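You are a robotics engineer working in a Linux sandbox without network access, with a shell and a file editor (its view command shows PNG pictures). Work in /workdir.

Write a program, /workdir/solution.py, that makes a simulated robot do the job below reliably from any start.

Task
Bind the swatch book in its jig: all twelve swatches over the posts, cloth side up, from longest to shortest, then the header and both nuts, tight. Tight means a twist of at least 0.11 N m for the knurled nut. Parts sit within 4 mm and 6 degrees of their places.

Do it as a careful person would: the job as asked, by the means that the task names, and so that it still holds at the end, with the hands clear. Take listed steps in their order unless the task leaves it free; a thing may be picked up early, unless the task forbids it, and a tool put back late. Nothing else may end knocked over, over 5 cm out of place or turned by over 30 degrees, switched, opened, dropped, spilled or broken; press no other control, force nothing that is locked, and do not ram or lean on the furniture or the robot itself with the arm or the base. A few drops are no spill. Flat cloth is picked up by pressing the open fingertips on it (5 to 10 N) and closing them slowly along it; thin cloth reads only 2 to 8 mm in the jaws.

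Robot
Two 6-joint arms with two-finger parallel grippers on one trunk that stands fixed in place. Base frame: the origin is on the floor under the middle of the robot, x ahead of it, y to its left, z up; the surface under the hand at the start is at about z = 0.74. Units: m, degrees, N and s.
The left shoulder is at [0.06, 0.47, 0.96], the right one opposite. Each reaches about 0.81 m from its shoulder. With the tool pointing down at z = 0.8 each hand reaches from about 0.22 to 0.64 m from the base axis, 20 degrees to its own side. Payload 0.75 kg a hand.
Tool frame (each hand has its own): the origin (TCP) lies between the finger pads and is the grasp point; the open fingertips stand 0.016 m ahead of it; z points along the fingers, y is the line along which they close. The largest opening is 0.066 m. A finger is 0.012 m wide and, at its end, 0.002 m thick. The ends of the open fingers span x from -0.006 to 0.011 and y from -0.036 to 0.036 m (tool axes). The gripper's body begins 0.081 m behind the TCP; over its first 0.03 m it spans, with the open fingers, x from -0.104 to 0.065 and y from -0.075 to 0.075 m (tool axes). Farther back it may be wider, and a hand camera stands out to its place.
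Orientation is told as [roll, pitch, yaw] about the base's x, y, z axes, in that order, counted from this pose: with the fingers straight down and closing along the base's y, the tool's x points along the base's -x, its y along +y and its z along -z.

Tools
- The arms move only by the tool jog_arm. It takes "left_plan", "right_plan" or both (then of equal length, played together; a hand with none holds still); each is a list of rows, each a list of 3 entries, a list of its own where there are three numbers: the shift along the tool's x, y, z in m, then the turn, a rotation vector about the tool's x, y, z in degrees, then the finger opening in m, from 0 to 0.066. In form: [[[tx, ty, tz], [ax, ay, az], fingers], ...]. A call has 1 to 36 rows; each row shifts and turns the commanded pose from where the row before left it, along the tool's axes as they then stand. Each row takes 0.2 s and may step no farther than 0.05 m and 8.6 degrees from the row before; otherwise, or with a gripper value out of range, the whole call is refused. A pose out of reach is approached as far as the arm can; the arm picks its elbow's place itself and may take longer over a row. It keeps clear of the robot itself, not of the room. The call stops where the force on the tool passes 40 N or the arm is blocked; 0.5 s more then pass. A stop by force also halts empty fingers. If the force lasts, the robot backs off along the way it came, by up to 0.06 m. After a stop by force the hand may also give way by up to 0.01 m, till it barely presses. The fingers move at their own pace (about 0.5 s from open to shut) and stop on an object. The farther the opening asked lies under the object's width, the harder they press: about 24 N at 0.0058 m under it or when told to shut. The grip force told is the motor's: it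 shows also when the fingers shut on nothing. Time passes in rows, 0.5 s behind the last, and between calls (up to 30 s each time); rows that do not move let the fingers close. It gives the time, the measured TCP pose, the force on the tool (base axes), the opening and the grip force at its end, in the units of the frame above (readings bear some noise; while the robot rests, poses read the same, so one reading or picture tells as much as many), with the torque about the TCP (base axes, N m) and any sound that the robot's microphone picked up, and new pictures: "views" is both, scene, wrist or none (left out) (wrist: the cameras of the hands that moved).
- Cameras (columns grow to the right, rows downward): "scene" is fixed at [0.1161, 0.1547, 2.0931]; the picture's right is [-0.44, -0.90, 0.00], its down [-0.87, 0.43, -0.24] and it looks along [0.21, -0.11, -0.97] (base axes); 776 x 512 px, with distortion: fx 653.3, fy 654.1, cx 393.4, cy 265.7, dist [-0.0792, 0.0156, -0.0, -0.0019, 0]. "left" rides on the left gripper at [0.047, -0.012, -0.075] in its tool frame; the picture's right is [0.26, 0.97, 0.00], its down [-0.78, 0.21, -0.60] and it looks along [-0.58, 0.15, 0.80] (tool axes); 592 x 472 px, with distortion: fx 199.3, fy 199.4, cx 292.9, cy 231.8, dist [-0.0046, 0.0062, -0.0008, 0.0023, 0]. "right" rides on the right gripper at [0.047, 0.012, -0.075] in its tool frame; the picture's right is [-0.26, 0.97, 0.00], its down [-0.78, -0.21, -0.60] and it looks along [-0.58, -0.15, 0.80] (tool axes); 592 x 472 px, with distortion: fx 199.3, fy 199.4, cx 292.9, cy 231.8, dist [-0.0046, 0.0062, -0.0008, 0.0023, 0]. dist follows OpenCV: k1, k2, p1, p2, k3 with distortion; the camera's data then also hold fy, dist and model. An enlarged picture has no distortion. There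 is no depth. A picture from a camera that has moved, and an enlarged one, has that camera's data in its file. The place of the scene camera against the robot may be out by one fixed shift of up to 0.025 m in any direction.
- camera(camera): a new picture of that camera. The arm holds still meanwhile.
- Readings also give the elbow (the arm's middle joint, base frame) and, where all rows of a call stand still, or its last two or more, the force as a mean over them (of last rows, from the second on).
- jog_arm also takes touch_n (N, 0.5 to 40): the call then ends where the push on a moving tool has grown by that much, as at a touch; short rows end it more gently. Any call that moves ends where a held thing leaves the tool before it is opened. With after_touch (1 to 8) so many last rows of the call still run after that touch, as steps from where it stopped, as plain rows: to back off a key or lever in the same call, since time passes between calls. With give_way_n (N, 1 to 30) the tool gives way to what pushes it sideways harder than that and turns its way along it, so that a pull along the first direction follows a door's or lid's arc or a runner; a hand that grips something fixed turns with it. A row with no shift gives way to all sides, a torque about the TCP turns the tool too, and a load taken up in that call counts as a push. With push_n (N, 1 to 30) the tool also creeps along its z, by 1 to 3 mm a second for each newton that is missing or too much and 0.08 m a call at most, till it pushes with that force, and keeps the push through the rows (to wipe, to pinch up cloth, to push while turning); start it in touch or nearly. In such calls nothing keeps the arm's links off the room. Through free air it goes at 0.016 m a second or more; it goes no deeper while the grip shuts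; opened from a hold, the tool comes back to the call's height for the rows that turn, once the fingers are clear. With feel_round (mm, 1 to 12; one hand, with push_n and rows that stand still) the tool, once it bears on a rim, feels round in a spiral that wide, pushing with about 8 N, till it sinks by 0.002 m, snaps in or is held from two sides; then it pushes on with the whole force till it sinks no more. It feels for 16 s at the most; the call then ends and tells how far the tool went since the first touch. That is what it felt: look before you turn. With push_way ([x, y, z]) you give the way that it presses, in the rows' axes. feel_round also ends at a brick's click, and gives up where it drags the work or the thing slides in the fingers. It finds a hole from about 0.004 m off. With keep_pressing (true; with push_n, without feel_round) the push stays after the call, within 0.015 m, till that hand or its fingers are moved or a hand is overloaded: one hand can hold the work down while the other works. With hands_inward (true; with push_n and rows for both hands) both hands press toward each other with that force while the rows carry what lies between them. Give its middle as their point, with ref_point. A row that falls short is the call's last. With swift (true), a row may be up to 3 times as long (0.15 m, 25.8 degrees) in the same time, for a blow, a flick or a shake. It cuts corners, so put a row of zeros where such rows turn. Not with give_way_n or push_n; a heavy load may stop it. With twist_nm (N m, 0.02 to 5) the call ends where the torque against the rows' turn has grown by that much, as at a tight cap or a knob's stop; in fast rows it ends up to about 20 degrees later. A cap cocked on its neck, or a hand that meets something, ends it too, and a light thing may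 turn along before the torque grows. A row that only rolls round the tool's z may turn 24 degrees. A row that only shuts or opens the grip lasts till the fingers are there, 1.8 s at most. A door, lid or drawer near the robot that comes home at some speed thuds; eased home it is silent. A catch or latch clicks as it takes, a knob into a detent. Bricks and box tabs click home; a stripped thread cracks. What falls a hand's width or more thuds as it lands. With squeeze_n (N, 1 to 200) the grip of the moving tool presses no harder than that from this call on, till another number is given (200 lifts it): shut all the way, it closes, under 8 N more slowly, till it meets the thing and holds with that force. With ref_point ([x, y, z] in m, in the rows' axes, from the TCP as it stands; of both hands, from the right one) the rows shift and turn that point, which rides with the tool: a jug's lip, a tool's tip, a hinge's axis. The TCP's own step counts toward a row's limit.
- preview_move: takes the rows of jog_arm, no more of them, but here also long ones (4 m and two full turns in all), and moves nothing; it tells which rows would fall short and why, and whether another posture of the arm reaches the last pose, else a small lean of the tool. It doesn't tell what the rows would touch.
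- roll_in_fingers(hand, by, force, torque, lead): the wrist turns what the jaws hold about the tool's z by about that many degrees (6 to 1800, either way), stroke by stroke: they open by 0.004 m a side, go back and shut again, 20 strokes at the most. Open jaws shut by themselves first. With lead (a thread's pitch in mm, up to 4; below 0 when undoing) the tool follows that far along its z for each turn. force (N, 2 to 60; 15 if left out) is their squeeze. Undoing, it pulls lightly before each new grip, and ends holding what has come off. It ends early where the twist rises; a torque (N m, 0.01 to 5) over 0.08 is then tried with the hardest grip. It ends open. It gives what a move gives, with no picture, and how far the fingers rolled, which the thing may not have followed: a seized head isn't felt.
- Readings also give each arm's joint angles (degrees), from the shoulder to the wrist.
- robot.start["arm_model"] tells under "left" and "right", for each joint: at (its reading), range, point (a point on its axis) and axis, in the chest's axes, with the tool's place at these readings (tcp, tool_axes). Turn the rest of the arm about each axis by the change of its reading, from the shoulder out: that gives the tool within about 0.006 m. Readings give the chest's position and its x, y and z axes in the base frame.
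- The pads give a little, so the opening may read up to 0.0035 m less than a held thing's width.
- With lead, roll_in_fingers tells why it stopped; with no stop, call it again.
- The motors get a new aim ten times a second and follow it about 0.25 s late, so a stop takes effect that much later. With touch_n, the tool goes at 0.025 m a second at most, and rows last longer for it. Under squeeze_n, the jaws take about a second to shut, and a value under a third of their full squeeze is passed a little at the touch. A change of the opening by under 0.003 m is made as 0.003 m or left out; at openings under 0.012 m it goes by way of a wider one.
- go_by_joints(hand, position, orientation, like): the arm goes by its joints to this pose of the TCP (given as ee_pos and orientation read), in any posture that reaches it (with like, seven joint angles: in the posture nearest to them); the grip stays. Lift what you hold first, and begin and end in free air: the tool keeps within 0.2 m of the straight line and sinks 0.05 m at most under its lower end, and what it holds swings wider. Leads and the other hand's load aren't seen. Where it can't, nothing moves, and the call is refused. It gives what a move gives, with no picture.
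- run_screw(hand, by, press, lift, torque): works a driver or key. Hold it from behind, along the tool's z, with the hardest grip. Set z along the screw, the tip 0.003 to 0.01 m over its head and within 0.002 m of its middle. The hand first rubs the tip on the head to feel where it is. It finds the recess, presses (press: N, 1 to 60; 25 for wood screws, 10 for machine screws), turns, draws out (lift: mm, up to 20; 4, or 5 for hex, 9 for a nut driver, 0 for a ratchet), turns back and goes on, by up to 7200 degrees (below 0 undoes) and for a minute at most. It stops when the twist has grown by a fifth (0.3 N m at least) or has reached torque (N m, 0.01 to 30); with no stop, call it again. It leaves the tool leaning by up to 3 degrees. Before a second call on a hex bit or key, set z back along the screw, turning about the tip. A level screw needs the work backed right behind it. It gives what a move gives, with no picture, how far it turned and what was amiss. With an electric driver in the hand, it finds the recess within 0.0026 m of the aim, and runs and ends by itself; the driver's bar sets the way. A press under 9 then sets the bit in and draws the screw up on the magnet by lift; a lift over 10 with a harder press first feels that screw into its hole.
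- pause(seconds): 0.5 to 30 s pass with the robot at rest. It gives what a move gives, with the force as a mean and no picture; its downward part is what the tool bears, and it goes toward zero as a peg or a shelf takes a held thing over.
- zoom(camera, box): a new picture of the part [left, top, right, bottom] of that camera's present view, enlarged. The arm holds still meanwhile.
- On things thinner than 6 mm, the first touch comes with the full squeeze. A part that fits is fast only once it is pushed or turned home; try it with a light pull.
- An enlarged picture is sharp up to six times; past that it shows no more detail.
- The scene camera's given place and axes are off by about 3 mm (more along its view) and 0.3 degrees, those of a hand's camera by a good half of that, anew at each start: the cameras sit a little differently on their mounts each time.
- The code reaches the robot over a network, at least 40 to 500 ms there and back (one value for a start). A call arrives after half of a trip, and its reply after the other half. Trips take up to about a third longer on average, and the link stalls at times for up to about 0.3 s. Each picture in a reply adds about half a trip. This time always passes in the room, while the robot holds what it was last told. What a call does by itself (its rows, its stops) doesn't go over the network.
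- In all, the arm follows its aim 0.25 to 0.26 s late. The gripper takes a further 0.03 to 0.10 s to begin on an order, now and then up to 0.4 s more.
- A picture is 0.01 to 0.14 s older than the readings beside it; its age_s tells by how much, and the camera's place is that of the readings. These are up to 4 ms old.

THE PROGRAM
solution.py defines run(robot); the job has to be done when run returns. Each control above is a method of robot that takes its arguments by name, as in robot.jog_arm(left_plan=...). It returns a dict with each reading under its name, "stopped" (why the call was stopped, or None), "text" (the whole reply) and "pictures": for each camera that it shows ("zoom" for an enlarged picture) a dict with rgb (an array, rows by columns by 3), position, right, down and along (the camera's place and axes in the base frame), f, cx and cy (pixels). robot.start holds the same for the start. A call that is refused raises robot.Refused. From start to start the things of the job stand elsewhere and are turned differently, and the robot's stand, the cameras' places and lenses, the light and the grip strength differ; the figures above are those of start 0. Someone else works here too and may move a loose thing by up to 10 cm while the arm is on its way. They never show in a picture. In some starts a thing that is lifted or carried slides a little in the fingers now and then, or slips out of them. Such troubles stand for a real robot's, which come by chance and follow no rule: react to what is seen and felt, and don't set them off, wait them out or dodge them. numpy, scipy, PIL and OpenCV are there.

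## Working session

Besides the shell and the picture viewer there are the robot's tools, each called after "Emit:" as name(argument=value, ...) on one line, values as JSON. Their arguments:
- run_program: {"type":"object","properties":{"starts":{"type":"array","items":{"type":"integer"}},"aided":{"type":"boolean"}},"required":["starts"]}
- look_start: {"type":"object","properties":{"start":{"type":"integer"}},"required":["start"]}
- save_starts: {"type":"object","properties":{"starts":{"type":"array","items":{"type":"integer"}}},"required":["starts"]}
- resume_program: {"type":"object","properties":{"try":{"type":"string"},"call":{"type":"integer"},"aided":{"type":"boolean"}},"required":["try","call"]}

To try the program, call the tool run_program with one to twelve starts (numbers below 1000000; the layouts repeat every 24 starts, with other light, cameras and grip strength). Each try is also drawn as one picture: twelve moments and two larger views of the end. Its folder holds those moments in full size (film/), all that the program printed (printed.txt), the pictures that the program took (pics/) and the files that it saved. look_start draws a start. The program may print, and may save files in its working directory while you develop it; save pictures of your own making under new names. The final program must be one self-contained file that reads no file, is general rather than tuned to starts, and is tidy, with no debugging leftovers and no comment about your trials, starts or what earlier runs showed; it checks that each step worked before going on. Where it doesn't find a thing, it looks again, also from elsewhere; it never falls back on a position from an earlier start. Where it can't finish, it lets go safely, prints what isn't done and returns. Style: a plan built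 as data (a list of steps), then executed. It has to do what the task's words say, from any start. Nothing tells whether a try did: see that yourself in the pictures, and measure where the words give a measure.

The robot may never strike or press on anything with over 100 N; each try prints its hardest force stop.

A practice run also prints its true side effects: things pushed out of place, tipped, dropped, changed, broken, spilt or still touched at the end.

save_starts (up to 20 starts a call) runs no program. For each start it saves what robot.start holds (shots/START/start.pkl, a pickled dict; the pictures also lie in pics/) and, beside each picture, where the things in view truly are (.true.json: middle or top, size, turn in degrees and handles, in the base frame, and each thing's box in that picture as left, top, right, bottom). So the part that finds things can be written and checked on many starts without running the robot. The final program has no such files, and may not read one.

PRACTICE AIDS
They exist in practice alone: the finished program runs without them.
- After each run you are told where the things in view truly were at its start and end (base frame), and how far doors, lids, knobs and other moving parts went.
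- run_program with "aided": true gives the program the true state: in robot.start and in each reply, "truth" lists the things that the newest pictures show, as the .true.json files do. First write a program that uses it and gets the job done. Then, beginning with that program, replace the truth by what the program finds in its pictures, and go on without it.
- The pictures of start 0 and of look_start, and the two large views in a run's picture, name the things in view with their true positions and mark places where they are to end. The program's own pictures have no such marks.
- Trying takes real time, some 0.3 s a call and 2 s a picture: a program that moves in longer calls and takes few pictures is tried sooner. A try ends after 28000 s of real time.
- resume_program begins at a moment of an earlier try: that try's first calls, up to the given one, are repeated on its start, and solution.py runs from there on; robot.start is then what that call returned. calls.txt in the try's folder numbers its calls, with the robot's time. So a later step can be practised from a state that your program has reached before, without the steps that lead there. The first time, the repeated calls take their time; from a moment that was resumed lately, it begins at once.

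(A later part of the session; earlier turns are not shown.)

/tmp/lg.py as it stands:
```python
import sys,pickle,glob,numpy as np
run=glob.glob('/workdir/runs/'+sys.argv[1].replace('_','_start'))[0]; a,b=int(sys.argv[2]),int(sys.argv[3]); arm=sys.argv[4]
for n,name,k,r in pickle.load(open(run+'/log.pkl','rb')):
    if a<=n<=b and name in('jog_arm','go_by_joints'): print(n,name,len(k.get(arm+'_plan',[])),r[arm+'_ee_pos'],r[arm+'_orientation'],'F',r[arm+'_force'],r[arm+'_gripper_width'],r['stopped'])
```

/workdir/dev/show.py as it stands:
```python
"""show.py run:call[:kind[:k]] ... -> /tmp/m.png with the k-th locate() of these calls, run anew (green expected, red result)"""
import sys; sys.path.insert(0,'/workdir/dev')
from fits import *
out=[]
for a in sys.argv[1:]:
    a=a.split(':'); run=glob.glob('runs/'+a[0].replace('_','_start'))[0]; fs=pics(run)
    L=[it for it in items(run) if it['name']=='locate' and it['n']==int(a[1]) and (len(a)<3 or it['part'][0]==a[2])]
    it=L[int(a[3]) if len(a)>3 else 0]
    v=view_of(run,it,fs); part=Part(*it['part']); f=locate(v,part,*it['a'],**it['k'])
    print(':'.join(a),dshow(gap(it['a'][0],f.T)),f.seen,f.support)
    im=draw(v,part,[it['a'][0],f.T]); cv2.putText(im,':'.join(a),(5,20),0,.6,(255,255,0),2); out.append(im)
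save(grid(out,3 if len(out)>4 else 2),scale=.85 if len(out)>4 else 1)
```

Emit:
run_program(starts=[135,136,137,138,139,140,142,143,144,145,146,147], aided=true)

```text
start 135: the program ran to its end; ended at 1830 s after 937 calls; force stops 0; side effects: none; picture: runs/039_start135/film.png
truly, at the start (base frame, m): black swatch middle [0.413, -0.019, 0.756], turned -109.0 degrees; brown swatch middle [0.403, 0.432, 0.756], turned -85.0 degrees; red swatch middle [0.385, -0.103, 0.756], turned -109.0 degrees; orange swatch middle [0.41, 0.344, 0.756], turned -85.0 degrees; yellow swatch middle [0.356, -0.186, 0.756], turned -109.0 degrees; green swatch middle [0.418, 0.257, 0.756], turned -85.0 degrees; teal swatch middle [0.55, -0.159, 0.756], turned -109.0 degrees; blue swatch middle [0.585, 0.36, 0.756], turned -85.0 degrees; purple swatch middle [0.578, -0.075, 0.756], turned -109.0 degrees; pink swatch middle [0.522, -0.242, 0.756], turned -109.0 degrees; beige swatch middle [0.577, 0.447, 0.756], turned -85.0 degrees; white swatch middle [0.592, 0.272, 0.756], turned -85.0 degrees; book header middle [0.303, 0.19, 0.745], turned 144.0 degrees; knurled nut middle [0.598, 0.058, 0.748], turned -85.0 degrees; knurled nut middle [0.559, 0.189, 0.748], turned 29.0 degrees; ribbed board middle [0.467, -0.131, 0.747], turned -109.0 degrees
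truly, at the end (base frame, m): black swatch middle [0.455, 0.123, 0.757], turned -92.0 degrees; brown swatch middle [0.46, 0.123, 0.762], turned -93.0 degrees; red swatch middle [0.465, 0.12, 0.767], turned -91.0 degrees; orange swatch middle [0.47, 0.122, 0.772], turned -92.0 degrees; yellow swatch middle [0.475, 0.122, 0.777], turned -92.0 degrees; green swatch middle [0.48, 0.12, 0.782], turned -91.0 degrees; teal swatch middle [0.484, 0.121, 0.787], turned -92.0 degrees; blue swatch middle [0.49, 0.12, 0.792], turned -91.0 degrees; purple swatch middle [0.495, 0.12, 0.797], turned -91.0 degrees; pink swatch middle [0.5, 0.12, 0.802], turned -91.0 degrees; beige swatch middle [0.504, 0.12, 0.807], turned -91.0 degrees; white swatch middle [0.51, 0.12, 0.812], turned -91.0 degrees; book header middle [0.519, 0.12, 0.819], turned -92.0 degrees; knurled nut middle [0.528, 0.099, 0.832], turned -101.0 degrees; knurled nut middle [0.529, 0.139, 0.832], turned 64.0 degrees
The book is bound.
calls 937 time 1824.7

start 136: the program ran to its end; ended at 1557 s after 929 calls; force stops 0; side effects: none; picture: runs/039_start136/film.png
truly, at the start (base frame, m): black swatch middle [0.35, -0.125, 0.756], turned -88.0 degrees; brown swatch middle [0.397, 0.346, 0.756], turned -110.0 degrees; red swatch middle [0.352, -0.213, 0.756], turned -88.0 degrees; orange swatch middle [0.366, 0.263, 0.756], turned -110.0 degrees; yellow swatch middle [0.355, -0.301, 0.756], turned -88.0 degrees; green swatch middle [0.336, 0.181, 0.756], turned -110.0 degrees; teal swatch middle [0.527, -0.208, 0.756], turned -88.0 degrees; blue swatch middle [0.53, 0.203, 0.756], turned -110.0 degrees; purple swatch middle [0.525, -0.12, 0.756], turned -88.0 degrees;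 pink swatch middle [0.53, -0.296, 0.756], turned -88.0 degrees; beige swatch middle [0.561, 0.286, 0.756], turned -110.0 degrees; white swatch middle [0.5, 0.12, 0.756], turned -110.0 degrees; book header middle [0.298, 0.006, 0.745], turned -165.0 degrees; knurled nut middle [0.638, -0.202, 0.748], turned -126.0 degrees; knurled nut middle [0.628, 0.198, 0.748], turned -98.0 degrees; ribbed board middle [0.44, -0.211, 0.747], turned -88.0 degrees
truly, at the end (base frame, m): black swatch middle [0.454, 0.021, 0.757], turned -90.0 degrees; brown swatch middle [0.459, 0.021, 0.762], turned -91.0 degrees; red swatch middle [0.464, 0.021, 0.767], turned -91.0 degrees; orange swatch middle [0.47, 0.021, 0.772], turned -91.0 degrees; yellow swatch middle [0.474, 0.02, 0.777], turned -91.0 degrees; green swatch middle [0.479, 0.021, 0.782], turned -91.0 degrees; teal swatch middle [0.484, 0.021, 0.787], turned -91.0 degrees; blue swatch middle [0.489, 0.02, 0.792], turned -91.0 degrees; purple swatch middle [0.494, 0.02, 0.797], turned -90.0 degrees; pink swatch middle [0.499, 0.02, 0.802], turned -90.0 degrees; beige swatch middle [0.504, 0.02, 0.807], turned -91.0 degrees; white swatch middle [0.509, 0.02, 0.812], turned -91.0 degrees; book header middle [0.519, 0.02, 0.819], turned -92.0 degrees; knurled nut middle [0.528, -0.001, 0.832], turned -78.0 degrees; knurled nut middle [0.528, 0.039, 0.832], turned -85.0 degrees
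Trouble with the step 'screw the left nut down': the left nut is not where it was
The book is bound.
calls 929 time 1553.9

start 137: the program ran to its end; ended at 1875 s after 972 calls; force stops 0; side effects: none; picture: runs/039_start137/film.png
truly, at the start (base frame, m): black swatch middle [0.424, -0.063, 0.756], turned -72.0 degrees; brown swatch middle [0.401, 0.441, 0.756], turned -77.0 degrees; red swatch middle [0.451, -0.147, 0.756], turned -72.0 degrees; orange swatch middle [0.422, 0.355, 0.756], turned -77.0 degrees; yellow swatch middle [0.479, -0.231, 0.756], turned -72.0 degrees; green swatch middle [0.442, 0.269, 0.756], turned -77.0 degrees; teal swatch middle [0.617, -0.092, 0.756], turned -72.0 degrees; blue swatch middle [0.592, 0.395, 0.756], turned -77.0 degrees; purple swatch middle [0.59, -0.009, 0.756], turned -72.0 degrees; pink swatch middle [0.645, -0.176, 0.756], turned -72.0 degrees; beige swatch middle [0.572, 0.481, 0.756], turned -77.0 degrees; white swatch middle [0.612, 0.309, 0.756], turned -77.0 degrees; book header middle [0.657, 0.172, 0.745], turned -110.0 degrees; knurled nut middle [0.679, 0.091, 0.748], turned 4.0 degrees; knurled nut middle [0.58, 0.198, 0.748], turned -42.0 degrees; ribbed board middle [0.507, 0.375, 0.747], turned -77.0 degrees
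truly, at the end (base frame, m): black swatch middle [0.505, 0.122, 0.757], turned -91.0 degrees; brown swatch middle [0.51, 0.121, 0.762], turned -91.0 degrees; red swatch middle [0.514, 0.121, 0.767], turned -91.0 degrees; orange swatch middle [0.519, 0.122, 0.772], turned -91.0 degrees; yellow swatch middle [0.524, 0.122, 0.777], turned -91.0 degrees; green swatch middle [0.529, 0.121, 0.782], turned -91.0 degrees; teal swatch middle [0.533, 0.121, 0.787], turned -91.0 degrees; blue swatch middle [0.538, 0.121, 0.792], turned -91.0 degrees; purple swatch middle [0.544, 0.12, 0.797], turned -90.0 degrees; pink swatch middle [0.548, 0.12, 0.802], turned -90.0 degrees; beige swatch middle [0.554, 0.12, 0.807], turned -90.0 degrees; white swatch middle [0.559, 0.121, 0.812], turned -91.0 degrees; book header middle [0.569, 0.121, 0.819], turned -92.0 degrees; knurled nut middle [0.578, 0.1, 0.832], turned 61.0 degrees; knurled nut middle [0.578, 0.14, 0.832], turned -27.0 degrees
The book is bound.
calls 972 time 1869.3

start 138: the program ran to its end; ended at 1451 s after 861 calls; force stops 0; side effects: none; picture: runs/039_start138/film.png
truly, at the start (base frame, m): black swatch middle [0.344, -0.184, 0.756], turned -82.0 degrees; brown swatch middle [0.371, 0.308, 0.756], turned -100.0 degrees; red swatch middle [0.356, -0.271, 0.756], turned -82.0 degrees; orange swatch middle [0.356, 0.222, 0.756], turned -100.0 degrees; yellow swatch middle [0.367, -0.359, 0.756], turned -82.0 degrees; green swatch middle [0.34, 0.135, 0.756], turned -100.0 degrees; teal swatch middle [0.529, -0.248, 0.756], turned -82.0 degrees; blue swatch middle [0.528, 0.19, 0.756], turned -100.0 degrees; purple swatch middle [0.518, -0.161, 0.756], turned -82.0 degrees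; pink swatch middle [0.541, -0.336, 0.756], turned -82.0 degrees; beige swatch middle [0.544, 0.277, 0.756], turned -100.0 degrees; white swatch middle [0.512, 0.104, 0.756], turned -100.0 degrees; book header middle [0.241, -0.021, 0.745], turned 85.0 degrees; knurled nut middle [0.566, 0.028, 0.748], turned -99.0 degrees; knurled nut middle [0.532, -0.022, 0.748], turned 32.0 degrees; swatch book back middle [0.402, -0.03, 0.791], turned -90.0 degrees
truly, at the end (base frame, m): black swatch middle [0.403, -0.029, 0.757], turned -90.0 degrees; brown swatch middle [0.408, -0.027, 0.762], turned -91.0 degrees; red swatch middle [0.413, -0.028, 0.767], turned -91.0 degrees; orange swatch middle [0.418, -0.029, 0.772], turned -91.0 degrees; yellow swatch middle [0.423, -0.029, 0.777], turned -91.0 degrees; green swatch middle [0.428, -0.03, 0.782], turned -91.0 degrees; teal swatch middle [0.433, -0.029, 0.787], turned -90.0 degrees; blue swatch middle [0.438, -0.031, 0.792], turned -89.0 degrees; purple swatch middle [0.443, -0.031, 0.797], turned -89.0 degrees; pink swatch middle [0.448, -0.03, 0.802], turned -89.0 degrees; beige swatch middle [0.453, -0.031, 0.807], turned -89.0 degrees; white swatch middle [0.458, -0.03, 0.812], turned -90.0 degrees; book header middle [0.467, -0.03, 0.819], turned -90.0 degrees; knurled nut middle [0.477, -0.01, 0.832], turned -83.0 degrees; knurled nut middle [0.477, -0.05, 0.832], turned 23.0 degrees
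The book is bound.
calls 861 time 1447.5

start 139: the program ran to its end; ended at 1571 s after 971 calls; force stops 1, the hardest at 40 N; side effects: none; picture: runs/039_start139/film.png
truly, at the start (base frame, m): black swatch middle [0.341, -0.068, 0.756], turned -89.0 degrees; brown swatch middle [0.358, 0.37, 0.756], turned -98.0 degrees; red swatch middle [0.342, -0.156, 0.756], turned -89.0 degrees; orange swatch middle [0.345, 0.283, 0.756], turned -98.0 degrees; yellow swatch middle [0.343, -0.244, 0.756], turned -89.0 degrees; green swatch middle [0.333, 0.196, 0.756], turned -98.0 degrees; teal swatch middle [0.517, -0.154, 0.756], turned -89.0 degrees; blue swatch middle [0.519, 0.258, 0.756], turned -98.0 degrees; purple swatch middle [0.516, -0.066, 0.756], turned -89.0 degrees; pink swatch middle [0.518, -0.242, 0.756], turned -89.0 degrees; beige swatch middle [0.531, 0.345, 0.756], turned -98.0 degrees; white swatch middle [0.506, 0.171, 0.756], turned -98.0 degrees; book header middle [0.248, 0.03, 0.745], turned -178.0 degrees; knurled nut middle [0.598, -0.046, 0.748], turned 125.0 degrees; knurled nut middle [0.549, 0.058, 0.748], turned 16.0 degrees; swatch book back middle [0.402, 0.07, 0.791], turned -90.0 degrees
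truly, at the end (base frame, m): black swatch middle [0.405, 0.07, 0.757], turned -91.0 degrees; brown swatch middle [0.41, 0.071, 0.762], turned -91.0 degrees; red swatch middle [0.414, 0.07, 0.767], turned -90.0 degrees; orange swatch middle [0.419, 0.07, 0.772], turned -90.0 degrees; yellow swatch middle [0.425, 0.07, 0.777], turned -91.0 degrees; green swatch middle [0.43, 0.069, 0.782], turned -90.0 degrees; teal swatch middle [0.434, 0.069, 0.787], turned -90.0 degrees; blue swatch middle [0.439, 0.07, 0.792], turned -90.0 degrees; purple swatch middle [0.444, 0.069, 0.797], turned -90.0 degrees; pink swatch middle [0.449, 0.069, 0.802], turned -90.0 degrees; beige swatch middle [0.454, 0.069, 0.807], turned -90.0 degrees; white swatch middle [0.459, 0.07, 0.812], turned -91.0 degrees; book header middle [0.469, 0.07, 0.819], turned -91.0 degrees; knurled nut middle [0.478, 0.049, 0.832], turned 160.0 degrees; knurled nut middle [0.479, 0.089, 0.832], turned 68.0 degrees
Trouble with the step 'put the header over the posts': stopped in row 1 (right hand): the force on the tool passed its limit at 40 N (the readings are from after the stop); the commanded pose is now the measured one
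Trouble with the step 'put the header over the posts': the header is not where it was
The book is bound.
calls 971 time 1568.2

start 140: the program ran to its end; ended at 1626 s after 892 calls; force stops 0; side effects: none; picture: runs/039_start140/film.png
truly, at the start (base frame, m): black swatch middle [0.35, -0.107, 0.756], turned -84.0 degrees; brown swatch middle [0.399, 0.377, 0.756], turned -103.0 degrees; red swatch middle [0.359, -0.194, 0.756], turned -84.0 degrees; orange swatch middle [0.378, 0.291, 0.756], turned -103.0 degrees; yellow swatch middle [0.367, -0.282, 0.756], turned -84.0 degrees; green swatch middle [0.358, 0.206, 0.756], turned -103.0 degrees; teal swatch middle [0.533, -0.177, 0.756], turned -84.0 degrees; blue swatch middle [0.549, 0.251, 0.756], turned -103.0 degrees; purple swatch middle [0.524, -0.089, 0.756], turned -84.0 degrees; pink swatch middle [0.542, -0.264, 0.756], turned -84.0 degrees; beige swatch middle [0.569, 0.337, 0.756], turned -103.0 degrees; white swatch middle [0.529, 0.166, 0.756], turned -103.0 degrees; book header middle [0.301, 0.005, 0.745], turned -25.0 degrees; knurled nut middle [0.603, -0.096, 0.748], turned -130.0 degrees; knurled nut middle [0.623, -0.239, 0.748], turned -158.0 degrees; ribbed board middle [0.446, -0.185, 0.747], turned -84.0 degrees
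truly, at the end (base frame, m): black swatch middle [0.454, 0.022, 0.757], turned -92.0 degrees; brown swatch middle [0.459, 0.022, 0.762], turned -92.0 degrees; red swatch middle [0.463, 0.019, 0.767], turned -90.0 degrees; orange swatch middle [0.468, 0.021, 0.772], turned -91.0 degrees; yellow swatch middle [0.474, 0.02, 0.777], turned -91.0 degrees; green swatch middle [0.479, 0.02, 0.782], turned -90.0 degrees; teal swatch middle [0.483, 0.02, 0.787], turned -90.0 degrees; blue swatch middle [0.489, 0.019, 0.792], turned -89.0 degrees; purple swatch middle [0.493, 0.02, 0.797], turned -91.0 degrees; pink swatch middle [0.498, 0.021, 0.802], turned -91.0 degrees; beige swatch middle [0.504, 0.021, 0.807], turned -93.0 degrees; white swatch middle [0.508, 0.02, 0.812], turned -91.0 degrees; book header middle [0.518, 0.02, 0.819], turned -91.0 degrees; knurled nut middle [0.528, 0.039, 0.832], turned -90.0 degrees; knurled nut middle [0.527, -0.001, 0.832], turned -97.0 degrees
The book is bound.
calls 892 time 1621.1

start 142: the program ran to its end; ended at 2043 s after 1015 calls; force stops 0; side effects: none; picture: runs/039_start142/film.png
truly, at the start (base frame, m): black swatch middle [0.397, -0.08, 0.756], turned -87.0 degrees; brown swatch middle [0.462, 0.4, 0.756], turned -96.0 degrees; red swatch middle [0.402, -0.168, 0.756], turned -87.0 degrees; orange swatch middle [0.454, 0.313, 0.756], turned -96.0 degrees; yellow swatch middle [0.407, -0.256, 0.756], turned -87.0 degrees; green swatch middle [0.445, 0.225, 0.756], turned -96.0 degrees; teal swatch middle [0.577, -0.158, 0.756], turned -87.0 degrees; blue swatch middle [0.628, 0.295, 0.756], turned -96.0 degrees; purple swatch middle [0.572, -0.071, 0.756], turned -87.0 degrees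; pink swatch middle [0.581, -0.246, 0.756], turned -87.0 degrees; beige swatch middle [0.636, 0.383, 0.756], turned -96.0 degrees; white swatch middle [0.619, 0.208, 0.756], turned -96.0 degrees; book header middle [0.355, 0.125, 0.745], turned 124.0 degrees; knurled nut middle [0.716, -0.214, 0.748], turned 81.0 degrees; knurled nut middle [0.653, 0.107, 0.748], turned 50.0 degrees; swatch book back middle [0.502, 0.07, 0.791], turned -90.0 degrees
truly, at the end (base frame, m): black swatch middle [0.504, 0.071, 0.757], turned -91.0 degrees; brown swatch middle [0.508, 0.07, 0.762], turned -91.0 degrees; red swatch middle [0.513, 0.07, 0.767], turned -91.0 degrees; orange swatch middle [0.518, 0.07, 0.772], turned -91.0 degrees; yellow swatch middle [0.523, 0.07, 0.777], turned -90.0 degrees; green swatch middle [0.528, 0.07, 0.782], turned -89.0 degrees; teal swatch middle [0.533, 0.069, 0.787], turned -89.0 degrees; blue swatch middle [0.538, 0.072, 0.792], turned -93.0 degrees; purple swatch middle [0.543, 0.07, 0.797], turned -91.0 degrees; pink swatch middle [0.548, 0.07, 0.802], turned -91.0 degrees; beige swatch middle [0.553, 0.07, 0.807], turned -91.0 degrees; white swatch middle [0.558, 0.07, 0.812], turned -91.0 degrees; book header middle [0.568, 0.071, 0.819], turned -91.0 degrees; knurled nut middle [0.577, 0.05, 0.832], turned -125.0 degrees; knurled nut middle [0.577, 0.09, 0.832], turned 108.0 degrees
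The book is bound.
calls 1015 time 2036.8

start 143: the program ran to its end; ended at 716 s after 427 calls; force stops 0; side effects: none; picture: runs/039_start143/film.png
truly, at the start (base frame, m): black swatch middle [0.431, -0.021, 0.756], turned -88.0 degrees; brown swatch middle [0.412, 0.453, 0.756], turned -93.0 degrees; red swatch middle [0.434, -0.109, 0.756], turned -88.0 degrees; orange swatch middle [0.408, 0.366, 0.756], turned -93.0 degrees; yellow swatch middle [0.437, -0.197, 0.756], turned -88.0 degrees; green swatch middle [0.403, 0.278, 0.756], turned -93.0 degrees; teal swatch middle [0.609, -0.104, 0.756], turned -88.0 degrees; blue swatch middle [0.583, 0.357, 0.756], turned -93.0 degrees; purple swatch middle [0.606, -0.016, 0.756], turned -88.0 degrees; pink swatch middle [0.611, -0.191, 0.756], turned -88.0 degrees; beige swatch middle [0.587, 0.445, 0.756], turned -93.0 degrees; white swatch middle [0.578, 0.269, 0.756], turned -93.0 degrees; book header middle [0.358, 0.148, 0.745], turned 76.0 degrees; knurled nut middle [0.559, 0.519, 0.748], turned 137.0 degrees; knurled nut middle [0.632, 0.049, 0.748], turned -135.0 degrees; ribbed board middle [0.521, -0.106, 0.747], turned -88.0 degrees
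truly, at the end (base frame, m): black swatch middle [0.503, 0.12, 0.757], turned -91.0 degrees; brown swatch middle [0.508, 0.121, 0.762], turned -91.0 degrees; red swatch middle [0.514, 0.119, 0.767], turned -90.0 degrees; orange swatch middle [0.519, 0.12, 0.772], turned -90.0 degrees; yellow swatch middle [0.524, 0.119, 0.777], turned -90.0 degrees; green swatch middle [0.528, 0.12, 0.782], turned -90.0 degrees; teal swatch middle [0.534, 0.119, 0.787], turned -90.0 degrees; blue swatch middle [0.539, 0.119, 0.792], turned -90.0 degrees; purple swatch middle [0.61, -0.011, 0.756], turned -88.0 degrees; pink swatch middle [0.613, -0.191, 0.756], turned -88.0 degrees; beige swatch middle [0.586, 0.445, 0.756], turned -93.0 degrees; white swatch middle [0.578, 0.269, 0.756], turned -93.0 degrees; book header middle [0.358, 0.148, 0.745], turned 76.0 degrees; knurled nut middle [0.559, 0.519, 0.748], turned 137.0 degrees; knurled nut middle [0.669, 0.433, 0.748], turned 170.0 degrees
Trouble with the step 'put swatch 9 over the posts': swatch 9 is not to be seen in the fingers
Trouble with the step 'put swatch 9 over the posts': no hand can bring swatch 9 to the posts
Trouble with the step 'put swatch 9 over the posts': no hand can bring swatch 9 to the posts
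Trouble with the step 'put swatch 9 over the posts': no hand can bring swatch 9 to the posts
Trouble with the step 'put swatch 9 over the posts': no hand can bring swatch 9 to the posts
Not done: put swatch 9 over the posts; put swatch 10 over the posts; put swatch 11 over the posts; put swatch 12 over the posts; put the header over the posts; screw the left nut down; tighten the left nut; screw the right nut down; tighten the right nut; retighten the left nut; retighten the right nut; check the book
calls 427 time 712.0

start 144: the program ran to its end; ended at 1799 s after 916 calls; force stops 0; side effects: none; picture: runs/039_start144/film.png
truly, at the start (base frame, m): black swatch middle [0.356, -0.136, 0.756], turned -88.0 degrees; brown swatch middle [0.369, 0.341, 0.756], turned -85.0 degrees; red swatch middle [0.359, -0.224, 0.756], turned -88.0 degrees; orange swatch middle [0.376, 0.253, 0.756], turned -85.0 degrees; yellow swatch middle [0.361, -0.312, 0.756], turned -88.0 degrees; green swatch middle [0.384, 0.166, 0.756], turned -85.0 degrees; teal swatch middle [0.534, -0.218, 0.756], turned -88.0 degrees; blue swatch middle [0.551, 0.269, 0.756], turned -85.0 degrees; purple swatch middle [0.531, -0.131, 0.756], turned -88.0 degrees; pink swatch middle [0.536, -0.306, 0.756], turned -88.0 degrees; beige swatch middle [0.543, 0.357, 0.756], turned -85.0 degrees; white swatch middle [0.558, 0.181, 0.756], turned -85.0 degrees; book header middle [0.63, -0.1, 0.745], turned -56.0 degrees; knurled nut middle [0.633, 0.242, 0.748], turned -74.0 degrees; knurled nut middle [0.617, 0.023, 0.748], turned 77.0 degrees; swatch book back middle [0.452, 0.02, 0.791], turned -90.0 degrees
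truly, at the end (base frame, m): black swatch middle [0.454, 0.018, 0.757], turned -90.0 degrees; brown swatch middle [0.459, 0.018, 0.762], turned -90.0 degrees; red swatch middle [0.463, 0.017, 0.767], turned -89.0 degrees; orange swatch middle [0.469, 0.021, 0.772], turned -92.0 degrees; yellow swatch middle [0.473, 0.021, 0.777], turned -92.0 degrees; green swatch middle [0.478, 0.019, 0.782], turned -91.0 degrees; teal swatch middle [0.483, 0.02, 0.787], turned -91.0 degrees; blue swatch middle [0.489, 0.02, 0.792], turned -91.0 degrees; purple swatch middle [0.494, 0.02, 0.797], turned -91.0 degrees; pink swatch middle [0.498, 0.02, 0.802], turned -91.0 degrees; beige swatch middle [0.504, 0.02, 0.807], turned -91.0 degrees; white swatch middle [0.508, 0.02, 0.812], turned -91.0 degrees; book header middle [0.518, 0.02, 0.819], turned -91.0 degrees; knurled nut middle [0.528, 0.039, 0.832], turned -82.0 degrees; knurled nut middle [0.527, -0.001, 0.832], turned 78.0 degrees
Trouble with the step 'screw the right nut down': the right nut is not where it was
The book is bound.
calls 916 time 1792.8

start 145: the program ran to its end; ended at 1501 s after 907 calls; force stops 0; side effects: none; picture: runs/039_start145/film.png
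truly, at the start (base frame, m): black swatch middle [0.346, -0.02, 0.756], turned -90.0 degrees; brown swatch middle [0.363, 0.43, 0.756], turned -101.0 degrees; red swatch middle [0.347, -0.108, 0.756], turned -90.0 degrees; orange swatch middle [0.346, 0.343, 0.756], turned -101.0 degrees; yellow swatch middle [0.348, -0.196, 0.756], turned -90.0 degrees; green swatch middle [0.329, 0.257, 0.756], turned -101.0 degrees; teal swatch middle [0.522, -0.107, 0.756], turned -90.0 degrees; blue swatch middle [0.518, 0.31, 0.756], turned -101.0 degrees; purple swatch middle [0.521, -0.019, 0.756], turned -90.0 degrees; pink swatch middle [0.523, -0.195, 0.756], turned -90.0 degrees; beige swatch middle [0.535, 0.396, 0.756], turned -101.0 degrees; white swatch middle [0.501, 0.224, 0.756], turned -101.0 degrees; book header middle [0.242, 0.123, 0.745], turned -149.0 degrees; knurled nut middle [0.298, 0.056, 0.748], turned 30.0 degrees; knurled nut middle [0.623, 0.374, 0.748], turned -79.0 degrees; ribbed board middle [0.432, 0.327, 0.747], turned -101.0 degrees
truly, at the end (base frame, m): black swatch middle [0.404, 0.12, 0.757], turned -90.0 degrees; brown swatch middle [0.408, 0.12, 0.762], turned -90.0 degrees; red swatch middle [0.414, 0.12, 0.767], turned -90.0 degrees; orange swatch middle [0.419, 0.12, 0.772], turned -90.0 degrees; yellow swatch middle [0.423, 0.12, 0.777], turned -90.0 degrees; green swatch middle [0.428, 0.119, 0.782], turned -90.0 degrees; teal swatch middle [0.433, 0.12, 0.787], turned -90.0 degrees; blue swatch middle [0.438, 0.12, 0.792], turned -90.0 degrees; purple swatch middle [0.443, 0.12, 0.797], turned -90.0 degrees; pink swatch middle [0.448, 0.12, 0.802], turned -91.0 degrees; beige swatch middle [0.454, 0.12, 0.807], turned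 -90.0 degrees; white swatch middle [0.459, 0.12, 0.812], turned -92.0 degrees; book header middle [0.468, 0.12, 0.819], turned -92.0 degrees; knurled nut middle [0.477, 0.099, 0.832], turned 93.0 degrees; knurled nut middle [0.478, 0.139, 0.832], turned -86.0 degrees; swatch book back middle [0.402, 0.12, 0.791], turned -91.0 degrees
The book is bound.
calls 907 time 1497.9

start 146: the program ran to its end; ended at 1377 s after 962 calls; force stops 0; side effects: none; picture: runs/039_start146/film.png
truly, at the start (base frame, m): black swatch middle [0.35, -0.115, 0.756], turned -92.0 degrees; brown swatch middle [0.363, 0.346, 0.756], turned -84.0 degrees; red swatch middle [0.347, -0.203, 0.756], turned -92.0 degrees; orange swatch middle [0.373, 0.258, 0.756], turned -84.0 degrees; yellow swatch middle [0.343, -0.291, 0.756], turned -92.0 degrees; green swatch middle [0.382, 0.171, 0.756], turned -84.0 degrees; teal swatch middle [0.522, -0.21, 0.756], turned -92.0 degrees; blue swatch middle [0.546, 0.278, 0.756], turned -84.0 degrees; purple swatch middle [0.525, -0.122, 0.756], turned -92.0 degrees; pink swatch middle [0.518, -0.298, 0.756], turned -92.0 degrees; beige swatch middle [0.537, 0.366, 0.756], turned -84.0 degrees; white swatch middle [0.556, 0.191, 0.756], turned -84.0 degrees; book header middle [0.314, 0.065, 0.745], turned -88.0 degrees; knurled nut middle [0.639, -0.029, 0.748], turned 80.0 degrees; knurled nut middle [0.645, 0.076, 0.748], turned 55.0 degrees; ribbed board middle [0.434, -0.207, 0.747], turned -92.0 degrees
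truly, at the end (base frame, m): black swatch middle [0.455, 0.021, 0.757], turned -91.0 degrees; brown swatch middle [0.46, 0.022, 0.762], turned -91.0 degrees; red swatch middle [0.464, 0.021, 0.767], turned -91.0 degrees; orange swatch middle [0.469, 0.021, 0.772], turned -91.0 degrees; yellow swatch middle [0.474, 0.02, 0.777], turned -90.0 degrees; green swatch middle [0.479, 0.021, 0.782], turned -91.0 degrees; teal swatch middle [0.484, 0.02, 0.787], turned -91.0 degrees; blue swatch middle [0.49, 0.02, 0.792], turned -91.0 degrees; purple swatch middle [0.494, 0.021, 0.797], turned -91.0 degrees; pink swatch middle [0.499, 0.021, 0.802], turned -91.0 degrees; beige swatch middle [0.505, 0.021, 0.807], turned -91.0 degrees; white swatch middle [0.509, 0.021, 0.812], turned -91.0 degrees; book header middle [0.52, 0.021, 0.819], turned -90.0 degrees; knurled nut middle [0.529, 0.0, 0.832], turned 131.0 degrees; knurled nut middle [0.529, 0.04, 0.832], turned 73.0 degrees
The book is bound.
calls 962 time 1375.7

start 147: the program ran to its end; ended at 1497 s after 941 calls; force stops 0; side effects: none; picture: runs/039_start147/film.png
truly, at the start (base frame, m): black swatch middle [0.361, -0.117, 0.756], turned -69.0 degrees; brown swatch middle [0.38, 0.373, 0.756], turned -92.0 degrees; red swatch middle [0.392, -0.199, 0.756], turned -69.0 degrees; orange swatch middle [0.378, 0.285, 0.756], turned -92.0 degrees; yellow swatch middle [0.423, -0.281, 0.756], turned -69.0 degrees; green swatch middle [0.375, 0.197, 0.756], turned -92.0 degrees; teal swatch middle [0.556, -0.138, 0.756], turned -69.0 degrees; blue swatch middle [0.553, 0.28, 0.756], turned -92.0 degrees; purple swatch middle [0.525, -0.055, 0.756], turned -69.0 degrees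; pink swatch middle [0.587, -0.22, 0.756], turned -69.0 degrees; beige swatch middle [0.555, 0.368, 0.756], turned -92.0 degrees; white swatch middle [0.55, 0.192, 0.756], turned -92.0 degrees; book header middle [0.292, 0.124, 0.745], turned -144.0 degrees; knurled nut middle [0.664, -0.113, 0.748], turned -67.0 degrees; knurled nut middle [0.614, 0.091, 0.748], turned -72.0 degrees; swatch book back middle [0.452, 0.07, 0.791], turned -90.0 degrees
truly, at the end (base frame, m): black swatch middle [0.454, 0.069, 0.757], turned -90.0 degrees; brown swatch middle [0.459, 0.07, 0.762], turned -91.0 degrees; red swatch middle [0.464, 0.07, 0.767], turned -91.0 degrees; orange swatch middle [0.469, 0.07, 0.772], turned -91.0 degrees; yellow swatch middle [0.474, 0.071, 0.777], turned -91.0 degrees; green swatch middle [0.479, 0.07, 0.782], turned -91.0 degrees; teal swatch middle [0.483, 0.07, 0.787], turned -91.0 degrees; blue swatch middle [0.488, 0.07, 0.792], turned -91.0 degrees; purple swatch middle [0.494, 0.07, 0.797], turned -91.0 degrees; pink swatch middle [0.498, 0.07, 0.802], turned -91.0 degrees; beige swatch middle [0.504, 0.07, 0.807], turned -91.0 degrees; white swatch middle [0.509, 0.069, 0.812], turned -91.0 degrees; book header middle [0.518, 0.069, 0.819], turned -91.0 degrees; knurled nut middle [0.528, 0.049, 0.832], turned -72.0 degrees; knurled nut middle [0.528, 0.089, 0.832], turned -47.0 degrees
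The book is bound.
calls 941 time 1494.4
```

```bash
cd /workdir && awk '/==== STEP put swatch 9/,0' runs/039_start143/notes.txt | cut -c1-170 | head -50; echo ======; awk '/==== STEP put the header/,/==== STEP screw/' runs/039_start139/notes.txt | grep -v "    fit" | cut -c1-170 | head -50
```

```text
353 t568 ==== STEP put swatch 9 over the posts 0
353 t568 == LEG swatch 9 right cost 6.4 lean 50 [649.7  -7.1 759. ] yaw 1.3 tilt [-0.   0.1] STOP [474.5 -21.6 759.4] yaw -13.0 tilt [0. 0.]
356 t580     fit swatch 9 1.00 [-0.1  0.2  0.6] [ 0.2 -0.5  0.5] [1.   1.   0.93 0.84 1.  ] [1. 1. 1. 1. 1.]
356 t580   refit swatch 9 [-0.1  0.2  0.6] [ 0.2 -0.5  0.5]
358 t582     fit swatch 9 1.00 [ 0.2 -0.2  0.6] [ 0.1 -0.6  0.1] [1.   1.   0.95 0.95 1.  ] [1. 1. 1. 1. 1.]
358 t582   refit swatch 9 [ 0.2 -0.2  0.6] [ 0.1 -0.6  0.1]
359 t584   down 2.5 [1.  2.2 3. ] {}
360 t585   grip 57.0 31.9 [1.4 3.7 2.8]
362 t587     fit swatch 9 0.00 [-7.   0.4  0.8] [-1.1  0.7  1.2] [1.   1.   0.41 0.89 1.  ] [0. 0. 0. 0. 0.]
362 t587     fit swatch 9 0.10 [ 1.2 -1.1 -4.3] [-0.6  0.2 -0.1] [1.   1.   0.93 0.89 1.  ] [0.   0.06 0.05 0.82 0.  ]
362 t587     fit swatch 9 0.47 [-1.4  3.8 -2.9] [-1.  -2.1  1.2] [1.   1.   0.73 0.95 1.  ] [0.42 0.23 0.06 0.44 1.  ]
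362 t587     fit swatch 9 0.46 [3.  0.7 2. ] [-1.3 -1.5  0.1] [1.   1.   0.84 0.95 1.  ] [0.33 0.17 0.16 0.61 1.  ]
362 t587     fit swatch 9 0.00 [ 1.7  2.  -0. ] [-1.2  1.  -0.1] [1.   1.   0.45 0.74 1.  ] [0. 0. 0. 0. 0.]
362 t587     fit swatch 9 0.47 [ -0.8  -6.6 -11.8] [-1.3 -1.5  0.1] [1.   1.   0.73 0.53 1.  ] [0.67 0.11 0.   0.   1.  ]
362 t587     fit swatch 9 0.36 [-7.4 -6.8  1.7] [-0.1  2.6  2. ] [1.   1.   0.59 0.68 1.  ] [0.58 0.2  0.04 0.69 0.37]
362 t587     fit swatch 9 0.44 [ 3.2  3.  -5. ] [-0.9  1.   1.1] [1.   1.   0.77 0.79 1.  ] [0.25 0.23 0.12 0.6  1.  ]
362 t587     fit swatch 9 0.00 [ 0.2 -0.2 -0.4] [-0.8  0.7 -0.1] [1.   1.   0.5  0.74 1.  ] [0. 0. 0. 0. 0.]
362 t587     fit swatch 9 0.00 [0.1 0.2 1. ] [-1.3 -0.5 -0. ] [1.   1.   0.61 0.79 1.  ] [0. 0. 0. 0. 0.]
362 t587     fit swatch 9 0.36 [ 2.4 -0.9 -0.2] [-0.7 -0.2 -0. ] [1.   1.   0.68 0.95 1.  ] [0.17 0.63 0.27 0.94 0.11]
362 t587     fit swatch 9 0.33 [-3.3 -7.3 -9.4] [ 0.1  0.5 -1.1] [1.   1.   0.64 0.   1.  ] [0.46 0.2  0.07 0.   0.47]
362 t587     fit swatch 9 0.00 [-4.4 -0.7 -1.3] [-1.4 -0.6  0.5] [1.   1.   0.48 0.74 1.  ] [0. 0. 0. 0. 0.]
362 t587     fit swatch 9 0.00 [-4.1 -0.2 -0.1] [-1.3 -0.6  0.4] [1.   1.   0.57 0.74 1.  ] [0. 0. 0. 0. 0.]
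362 t587 !!!! Trouble('swatch 9 is not to be seen in the fingers')
364 t591     fit swatch 9 0.00 [-7.5  0.3  0.9] [-1.2  0.8  1.1] [1.   1.   0.41 0.89 1.  ] [0. 0. 0. 0. 0.]
364 t591     fit swatch 9 0.13 [ 2.9 -1.  -0.5] [ 1.5 -0.4  0.3] [1.   1.   0.95 0.95 1.  ] [0.04 0.06 0.07 0.67 0.11]
364 t591     fit swatch 9 0.38 [-3.7 -5.  -2.7] [-1.4  0.9 -0.3] [1.   1.   0.61 0.84 1.  ] [0.25 0.29 0.04 0.06 0.89]
364 t591     fit swatch 9 0.42 [ 2.3 -5.3  2.5] [-1.4 -2.7 -0.2] [1.   1.   0.7  0.84 1.  ] [0.25 0.11 0.19 0.62 0.95]
364 t591     fit swatch 9 0.00 [ 1.2  1.5 -0. ] [-1.1  0.6  0. ] [1.   1.   0.45 0.74 1.  ] [0. 0. 0. 0. 0.]
364 t591     fit swatch 9 0.00 [ 1.3  0.5 -0.1] [-1.3 -0.  -0.4] [1.   1.   0.89 1.   1.  ] [0. 0. 0. 0. 0.]
364 t591     fit swatch 9 0.39 [-3.4  4.2 -8.2] [-0.7 -0.8  1.7] [1.   1.   0.66 0.58 1.  ] [0.25 0.23 0.   0.27 0.95]
364 t591     fit swatch 9 0.40 [-1.2  4.1 -2.5] [-0.6 -1.3  2. ] [1.   1.   0.66 0.53 1.  ] [0.17 0.26 0.   0.4  1.  ]
364 t591     fit swatch 9 0.00 [ 0.2  0.  -0.4] [-1.   0.7 -0.1] [1.   1.   0.5  0.74 1.  ] [0. 0. 0. 0. 0.]
364 t591     fit swatch 9 0.00 [0. 0. 1.] [-1.3 -0.4 -0. ] [1.   1.   0.61 0.79 1.  ] [0. 0. 0. 0. 0.]
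364 t591     fit swatch 9 0.32 [-2.1  0.5  0.9] [-0.   0.7 -0.5] [1.   1.   0.64 0.95 1.  ] [0.29 0.09 0.18 0.83 0.42]
364 t591     fit swatch 9 0.34 [ 6.8 -2.5  8.2] [-0.4  0.2 -1. ] [1.   0.97 0.66 0.95 1.  ] [0.25 0.21 0.1  0.72 0.53]
364 t591     fit swatch 9 0.00 [ 2.   0.3 -0.6] [-0.2  0.3 -0.5] [1.   1.   0.52 0.79 1.  ] [0. 0. 0. 0. 0.]
364 t591     fit swatch 9 0.00 [-0.8  1.5  0.7] [ 0.8 -2.1 -0.4] [1.   1.   0.66 0.74 1.  ] [0. 0. 0. 0. 0.]
366 t597    settle 0 [ 0.3  0.7 -0.4] 0.0
379 t609   place swatch 9 ['1.00/1', '1.00/1']
379 t609   moved swatch 9 True [654.3  -2.1 759. ] yaw 1.8 tilt [0. 0.]
379 t609 ==== STEP put swatch 9 over the posts 1
381 t622   stack swatch 8 [ 0.6 -1.  -1. ] [ 0.  -0.3 -0.1] [1.   1.   0.66 0.   1.  ] [0.75 0.89 1.   0.   1.  ]
381 t622 !!!! Trouble('no hand can bring swatch 9 to the posts')
391 t634 ==== STEP put swatch 9 over the posts 2
393 t647   stack swatch 8 [ 0.4 -1.1 -0.6] [ 0.1 -0.2  0. ] [1.   1.   0.66 0.   1.  ] [0.79 0.89 1.   0.   1.  ]
393 t647 !!!! Trouble('no hand can bring swatch 9 to the posts')
403 t659 ==== STEP put swatch 9 over the posts 3
405 t672   stack swatch 8 [ 0.7 -1.3 -0.3] [ 0.1 -0.3 -0.1] [1.   1.   0.66 0.   1.  ] [0.79 0.89 1.   0.   1.  ]
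405 t672 !!!! Trouble('no hand can bring swatch 9 to the posts')
415 t685 ==== STEP put swatch 9 over the posts 4
======
452 t647 ==== STEP put the header over the posts 0
452 t647 == LEG the header right cost 2.7 lean 20 [252.4  21.8 750. ] yaw -87.7 tilt [0.1 0.1] STOP [249.6  -6.4 750. ] yaw -135.0 tilt [0. 0.]
455 t660   refit the header [-0.4  0.1  0.1] [-0.3  0.3  0. ]
457 t661   refit the header [-0.   0.2  0.2] [-0.2  0.1  0.1]
458 t663   down 2.5 [0.7 1.2 3.4] {}
459 t664 !!!! Stopped('stopped in row 1 (right hand): the force on the tool passed its limit at 40 N (the readings are from after the stop); the commanded pose is now the
471 t674 ==== STEP put the header over the posts 1
473 t685   stack swatch 12 [-1.2  0.8 -1.1] [ 0.1 -1.1 -0.4] [1. 1. 1. 1. 1.] [0.79 0.91 1.   1.   1.  ]
473 t685 == LEG the header right cost 2.0 lean 15 [252.4  23.1 750.3] yaw -87.6 tilt [0.1 0.1] STOP [264.2 -24.5 750. ] yaw -150.0 tilt [0. 0.]
476 t697   refit the header [ 0.1 -0.2 -0.6] [-0.3  0.3  0.1]
478 t699   refit the header [-0.2  0.3  0.1] [-0.3  0.2 -0. ]
479 t700   down 2.5 [-0.5  0.   3.8] {}
480 t702   grip 41.1 23.6 [-0.1  1.5  3.6]
482 t704   inspect [-0.  -0.5  0.2] [-0.4  0.4 -0. ] at [252.5  24.9 779.9] yaw -87.5 tilt [ 0.6 -0.9] depth 7.9
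484 t708   inspect [0.  0.  0.2] [0.4 0.  0. ] at [263.7 -26.8 770.3] yaw -150.0 tilt [-0.4  0.2] depth 8.1
485 t711    settle 0 [-1.3  1.4  1.1] 0.1
490 t717   refit the header [ 1.3 -1.2 -0.8] [-1.   0.4  0.2]
490 t717 == LEG the header left cost 0.2 lean 5 [262.4 -24.1 749.2] yaw -149.8 tilt [ 0. -0.] 
493 t728   refit the header [5.1 9.9 0.6] [ 0.  -0.2 -0.1]
495 t730   refit the header False
497 t735   refit the header False
499 t739   refit the header False
501 t743   refit the header False
501 t743 !!!! Trouble('the header is not where it was')
511 t751   place the header ['1.00/0', '1.00/0']
511 t751   moved the header True [ 258.2 -120.8  750. ] yaw -143.8 tilt [ 0. -0.]
511 t751 ==== STEP put the header over the posts 2
513 t762   stack swatch 12 [-1.   0.5 -1.4] [ 0.2 -1.1 -0.3] [1. 1. 1. 1. 1.] [0.71 0.89 1.   1.   1.  ]
513 t762 == LEG the header right cost 0.3 lean 10 [ 258.2 -120.8  750. ] yaw -143.8 tilt [ 0. -0.] STOP [263.3 -42.3 750. ] yaw -165.0 tilt [0. 0.]
516 t774   refit the header [-0.4  0.4  0.1] [-0.1 -0.1  0.1]
518 t775   refit the header [-0.2 -0.2 -0.1] [-0.1 -0.1 -0. ]
519 t777   down 2.5 [-0.3  0.6  2.8] {}
520 t778   grip 57.0 23.9 [0.  0.9 2.8]
522 t780   inspect [ 0.3 -0.1  0.2] [-0.2 -0.2 -0.1] at [ 259.1 -120.6  780.3] yaw -143.6 tilt [0.6 0. ] depth 8.9
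524 t783   inspect [-0.  0.  0.] [ 0.2 -0.2  0.1] at [262.4 -44.5 768.4] yaw -164.7 tilt [0.3 0.5] depth 8.9
525 t785    settle 0 [ 0.6 -0.5 -0.5] 0.0
530 t790   refit the header [-1.3  2.1  0.3] [-0.4 -0.2 -0.1]
530 t790 == LEG the header left cost 0.1 lean 5 [265.1 -44.  750.3] yaw -165.1 tilt [ 0. -0.] 
533 t801   refit the header [-0.4  1.1 -0.6] [ 0.1 -0.4  0.1]
535 t803   refit the header [ 0.  -0.1  0.4] [-0.3  0.1 -0.1]
536 t804   down 2.5 [ 1.3 -0.9  2.4] {}
537 t806   grip 57.0 23.8 [ 1.2 -0.4  2.4]
539 t808   inspect [1.4 0.2 0.4] [-0.3  0.1 -0.2] at [265.7 -45.5 779.3] yaw -165.3 tilt [ 0.3 -0.7] depth 10.1
542 t815   inspect [ 0.3  0.1 -4.6] [0.2 3.7 0.1] at [450.3  73.7 827.4] yaw 0.1 tilt [ 3.9 -0.5] depth 6.2
542 t815    post score 0.94 fall 32
542 t815    post score 0.89 fall 31
542 t815   posts [-0.9  0.4 -0.2]
544 t818   inspect [-0.  -0.   0.1] [-0.1 -0.  -0.1] at [477.8  71.8 850.8] yaw -0.0 tilt [0.3 0.1] depth 6.3
544 t818    settle 0 [-2.9  0.4  4. ] 0.0
545 t820    settle 1 [-1.1  0.1 -1.1] 0.1
```

```bash
cd /workdir && python3 dev/show.py 039_143:358 039_143:362:swatch:0 039_143:362:swatch:2 039_143:364:swatch:0; python3 /tmp/lg.py 039_143 357 365 right | cut -c1-220; echo; python3 /tmp/lg.py 039_139 456 461 right | cut -c1-220
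```

```text
039_143:358 [ 0.2 -0.2  0.6] [ 0.1 -0.6  0.1] [1.   1.   0.95 0.95 1.  ] [1. 1. 1. 1. 1.]
039_143:362:swatch:0 [-7.   0.4  0.8] [-1.1  0.7  1.2] [1.   1.   0.41 0.89 1.  ] [0. 0. 0. 0. 0.]
039_143:362:swatch:2 [-1.4  3.8 -2.9] [-1.  -2.1  1.2] [1.   1.   0.73 0.95 1.  ] [0.42 0.23 0.06 0.44 1.  ]
039_143:364:swatch:0 [-7.5  0.3  0.9] [-1.2  0.8  1.1] [1.   1.   0.41 0.89 1.  ] [0. 0. 0. 0. 0.]
357 jog_arm 3 [0.573, -0.0125, 0.7799] [3.1, -50.2, -1.9] F [-3.7, -3.4, 3.9] 0.066 None
359 jog_arm 2 [0.5739, -0.0089, 0.7734] [3.5, -50.6, -1.8] F [-8.8, -10.4, 8.0] 0.066 None
360 jog_arm 1 [0.5742, -0.0075, 0.7732] [4.4, -50.8, -2.3] F [1.1, 2.6, 3.1] 0.057 None
361 jog_arm 4 [0.5756, -0.0056, 0.805] [4.3, -51.0, -2.3] F [12.2, 13.0, -7.3] 0.0568 None
363 jog_arm 9 [0.5733, -0.0094, 0.7914] [3.2, -50.8, -1.4] F [-8.1, -10.7, 4.2] 0.0568 None
365 jog_arm 9 [0.5734, -0.0076, 0.8003] [4.2, -50.6, -2.1] F [-8.6, -9.9, 3.7] 0.0568 None

456 jog_arm 3 [0.2464, 0.0365, 0.7603] [-0.4, -16.5, -174.0] F [-5.4, -11.0, 2.0] 0.0559 None
458 jog_arm 2 [0.2474, 0.0387, 0.7551] [-0.8, -16.5, -173.1] F [-3.5, -9.6, 9.3] 0.0548 None
459 jog_arm 1 [0.2479, 0.0394, 0.7553] [-0.9, -16.6, -173.9] F [1.3, 2.4, 1.6] 0.0411 stopped in row 1 (right hand): the force on the tool passed its limit at 40 N (the readings are from after the stop); the commanded po
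460 jog_arm 1 [0.2481, 0.0393, 0.7553] [-0.9, -16.6, -173.7] F [2.3, 3.7, -1.0] 0.0551 None
461 jog_arm 3 [0.2482, 0.0373, 0.7782] [-0.3, -16.6, -173.8] F [0.6, 1.2, -5.8] 0.0551 None
```

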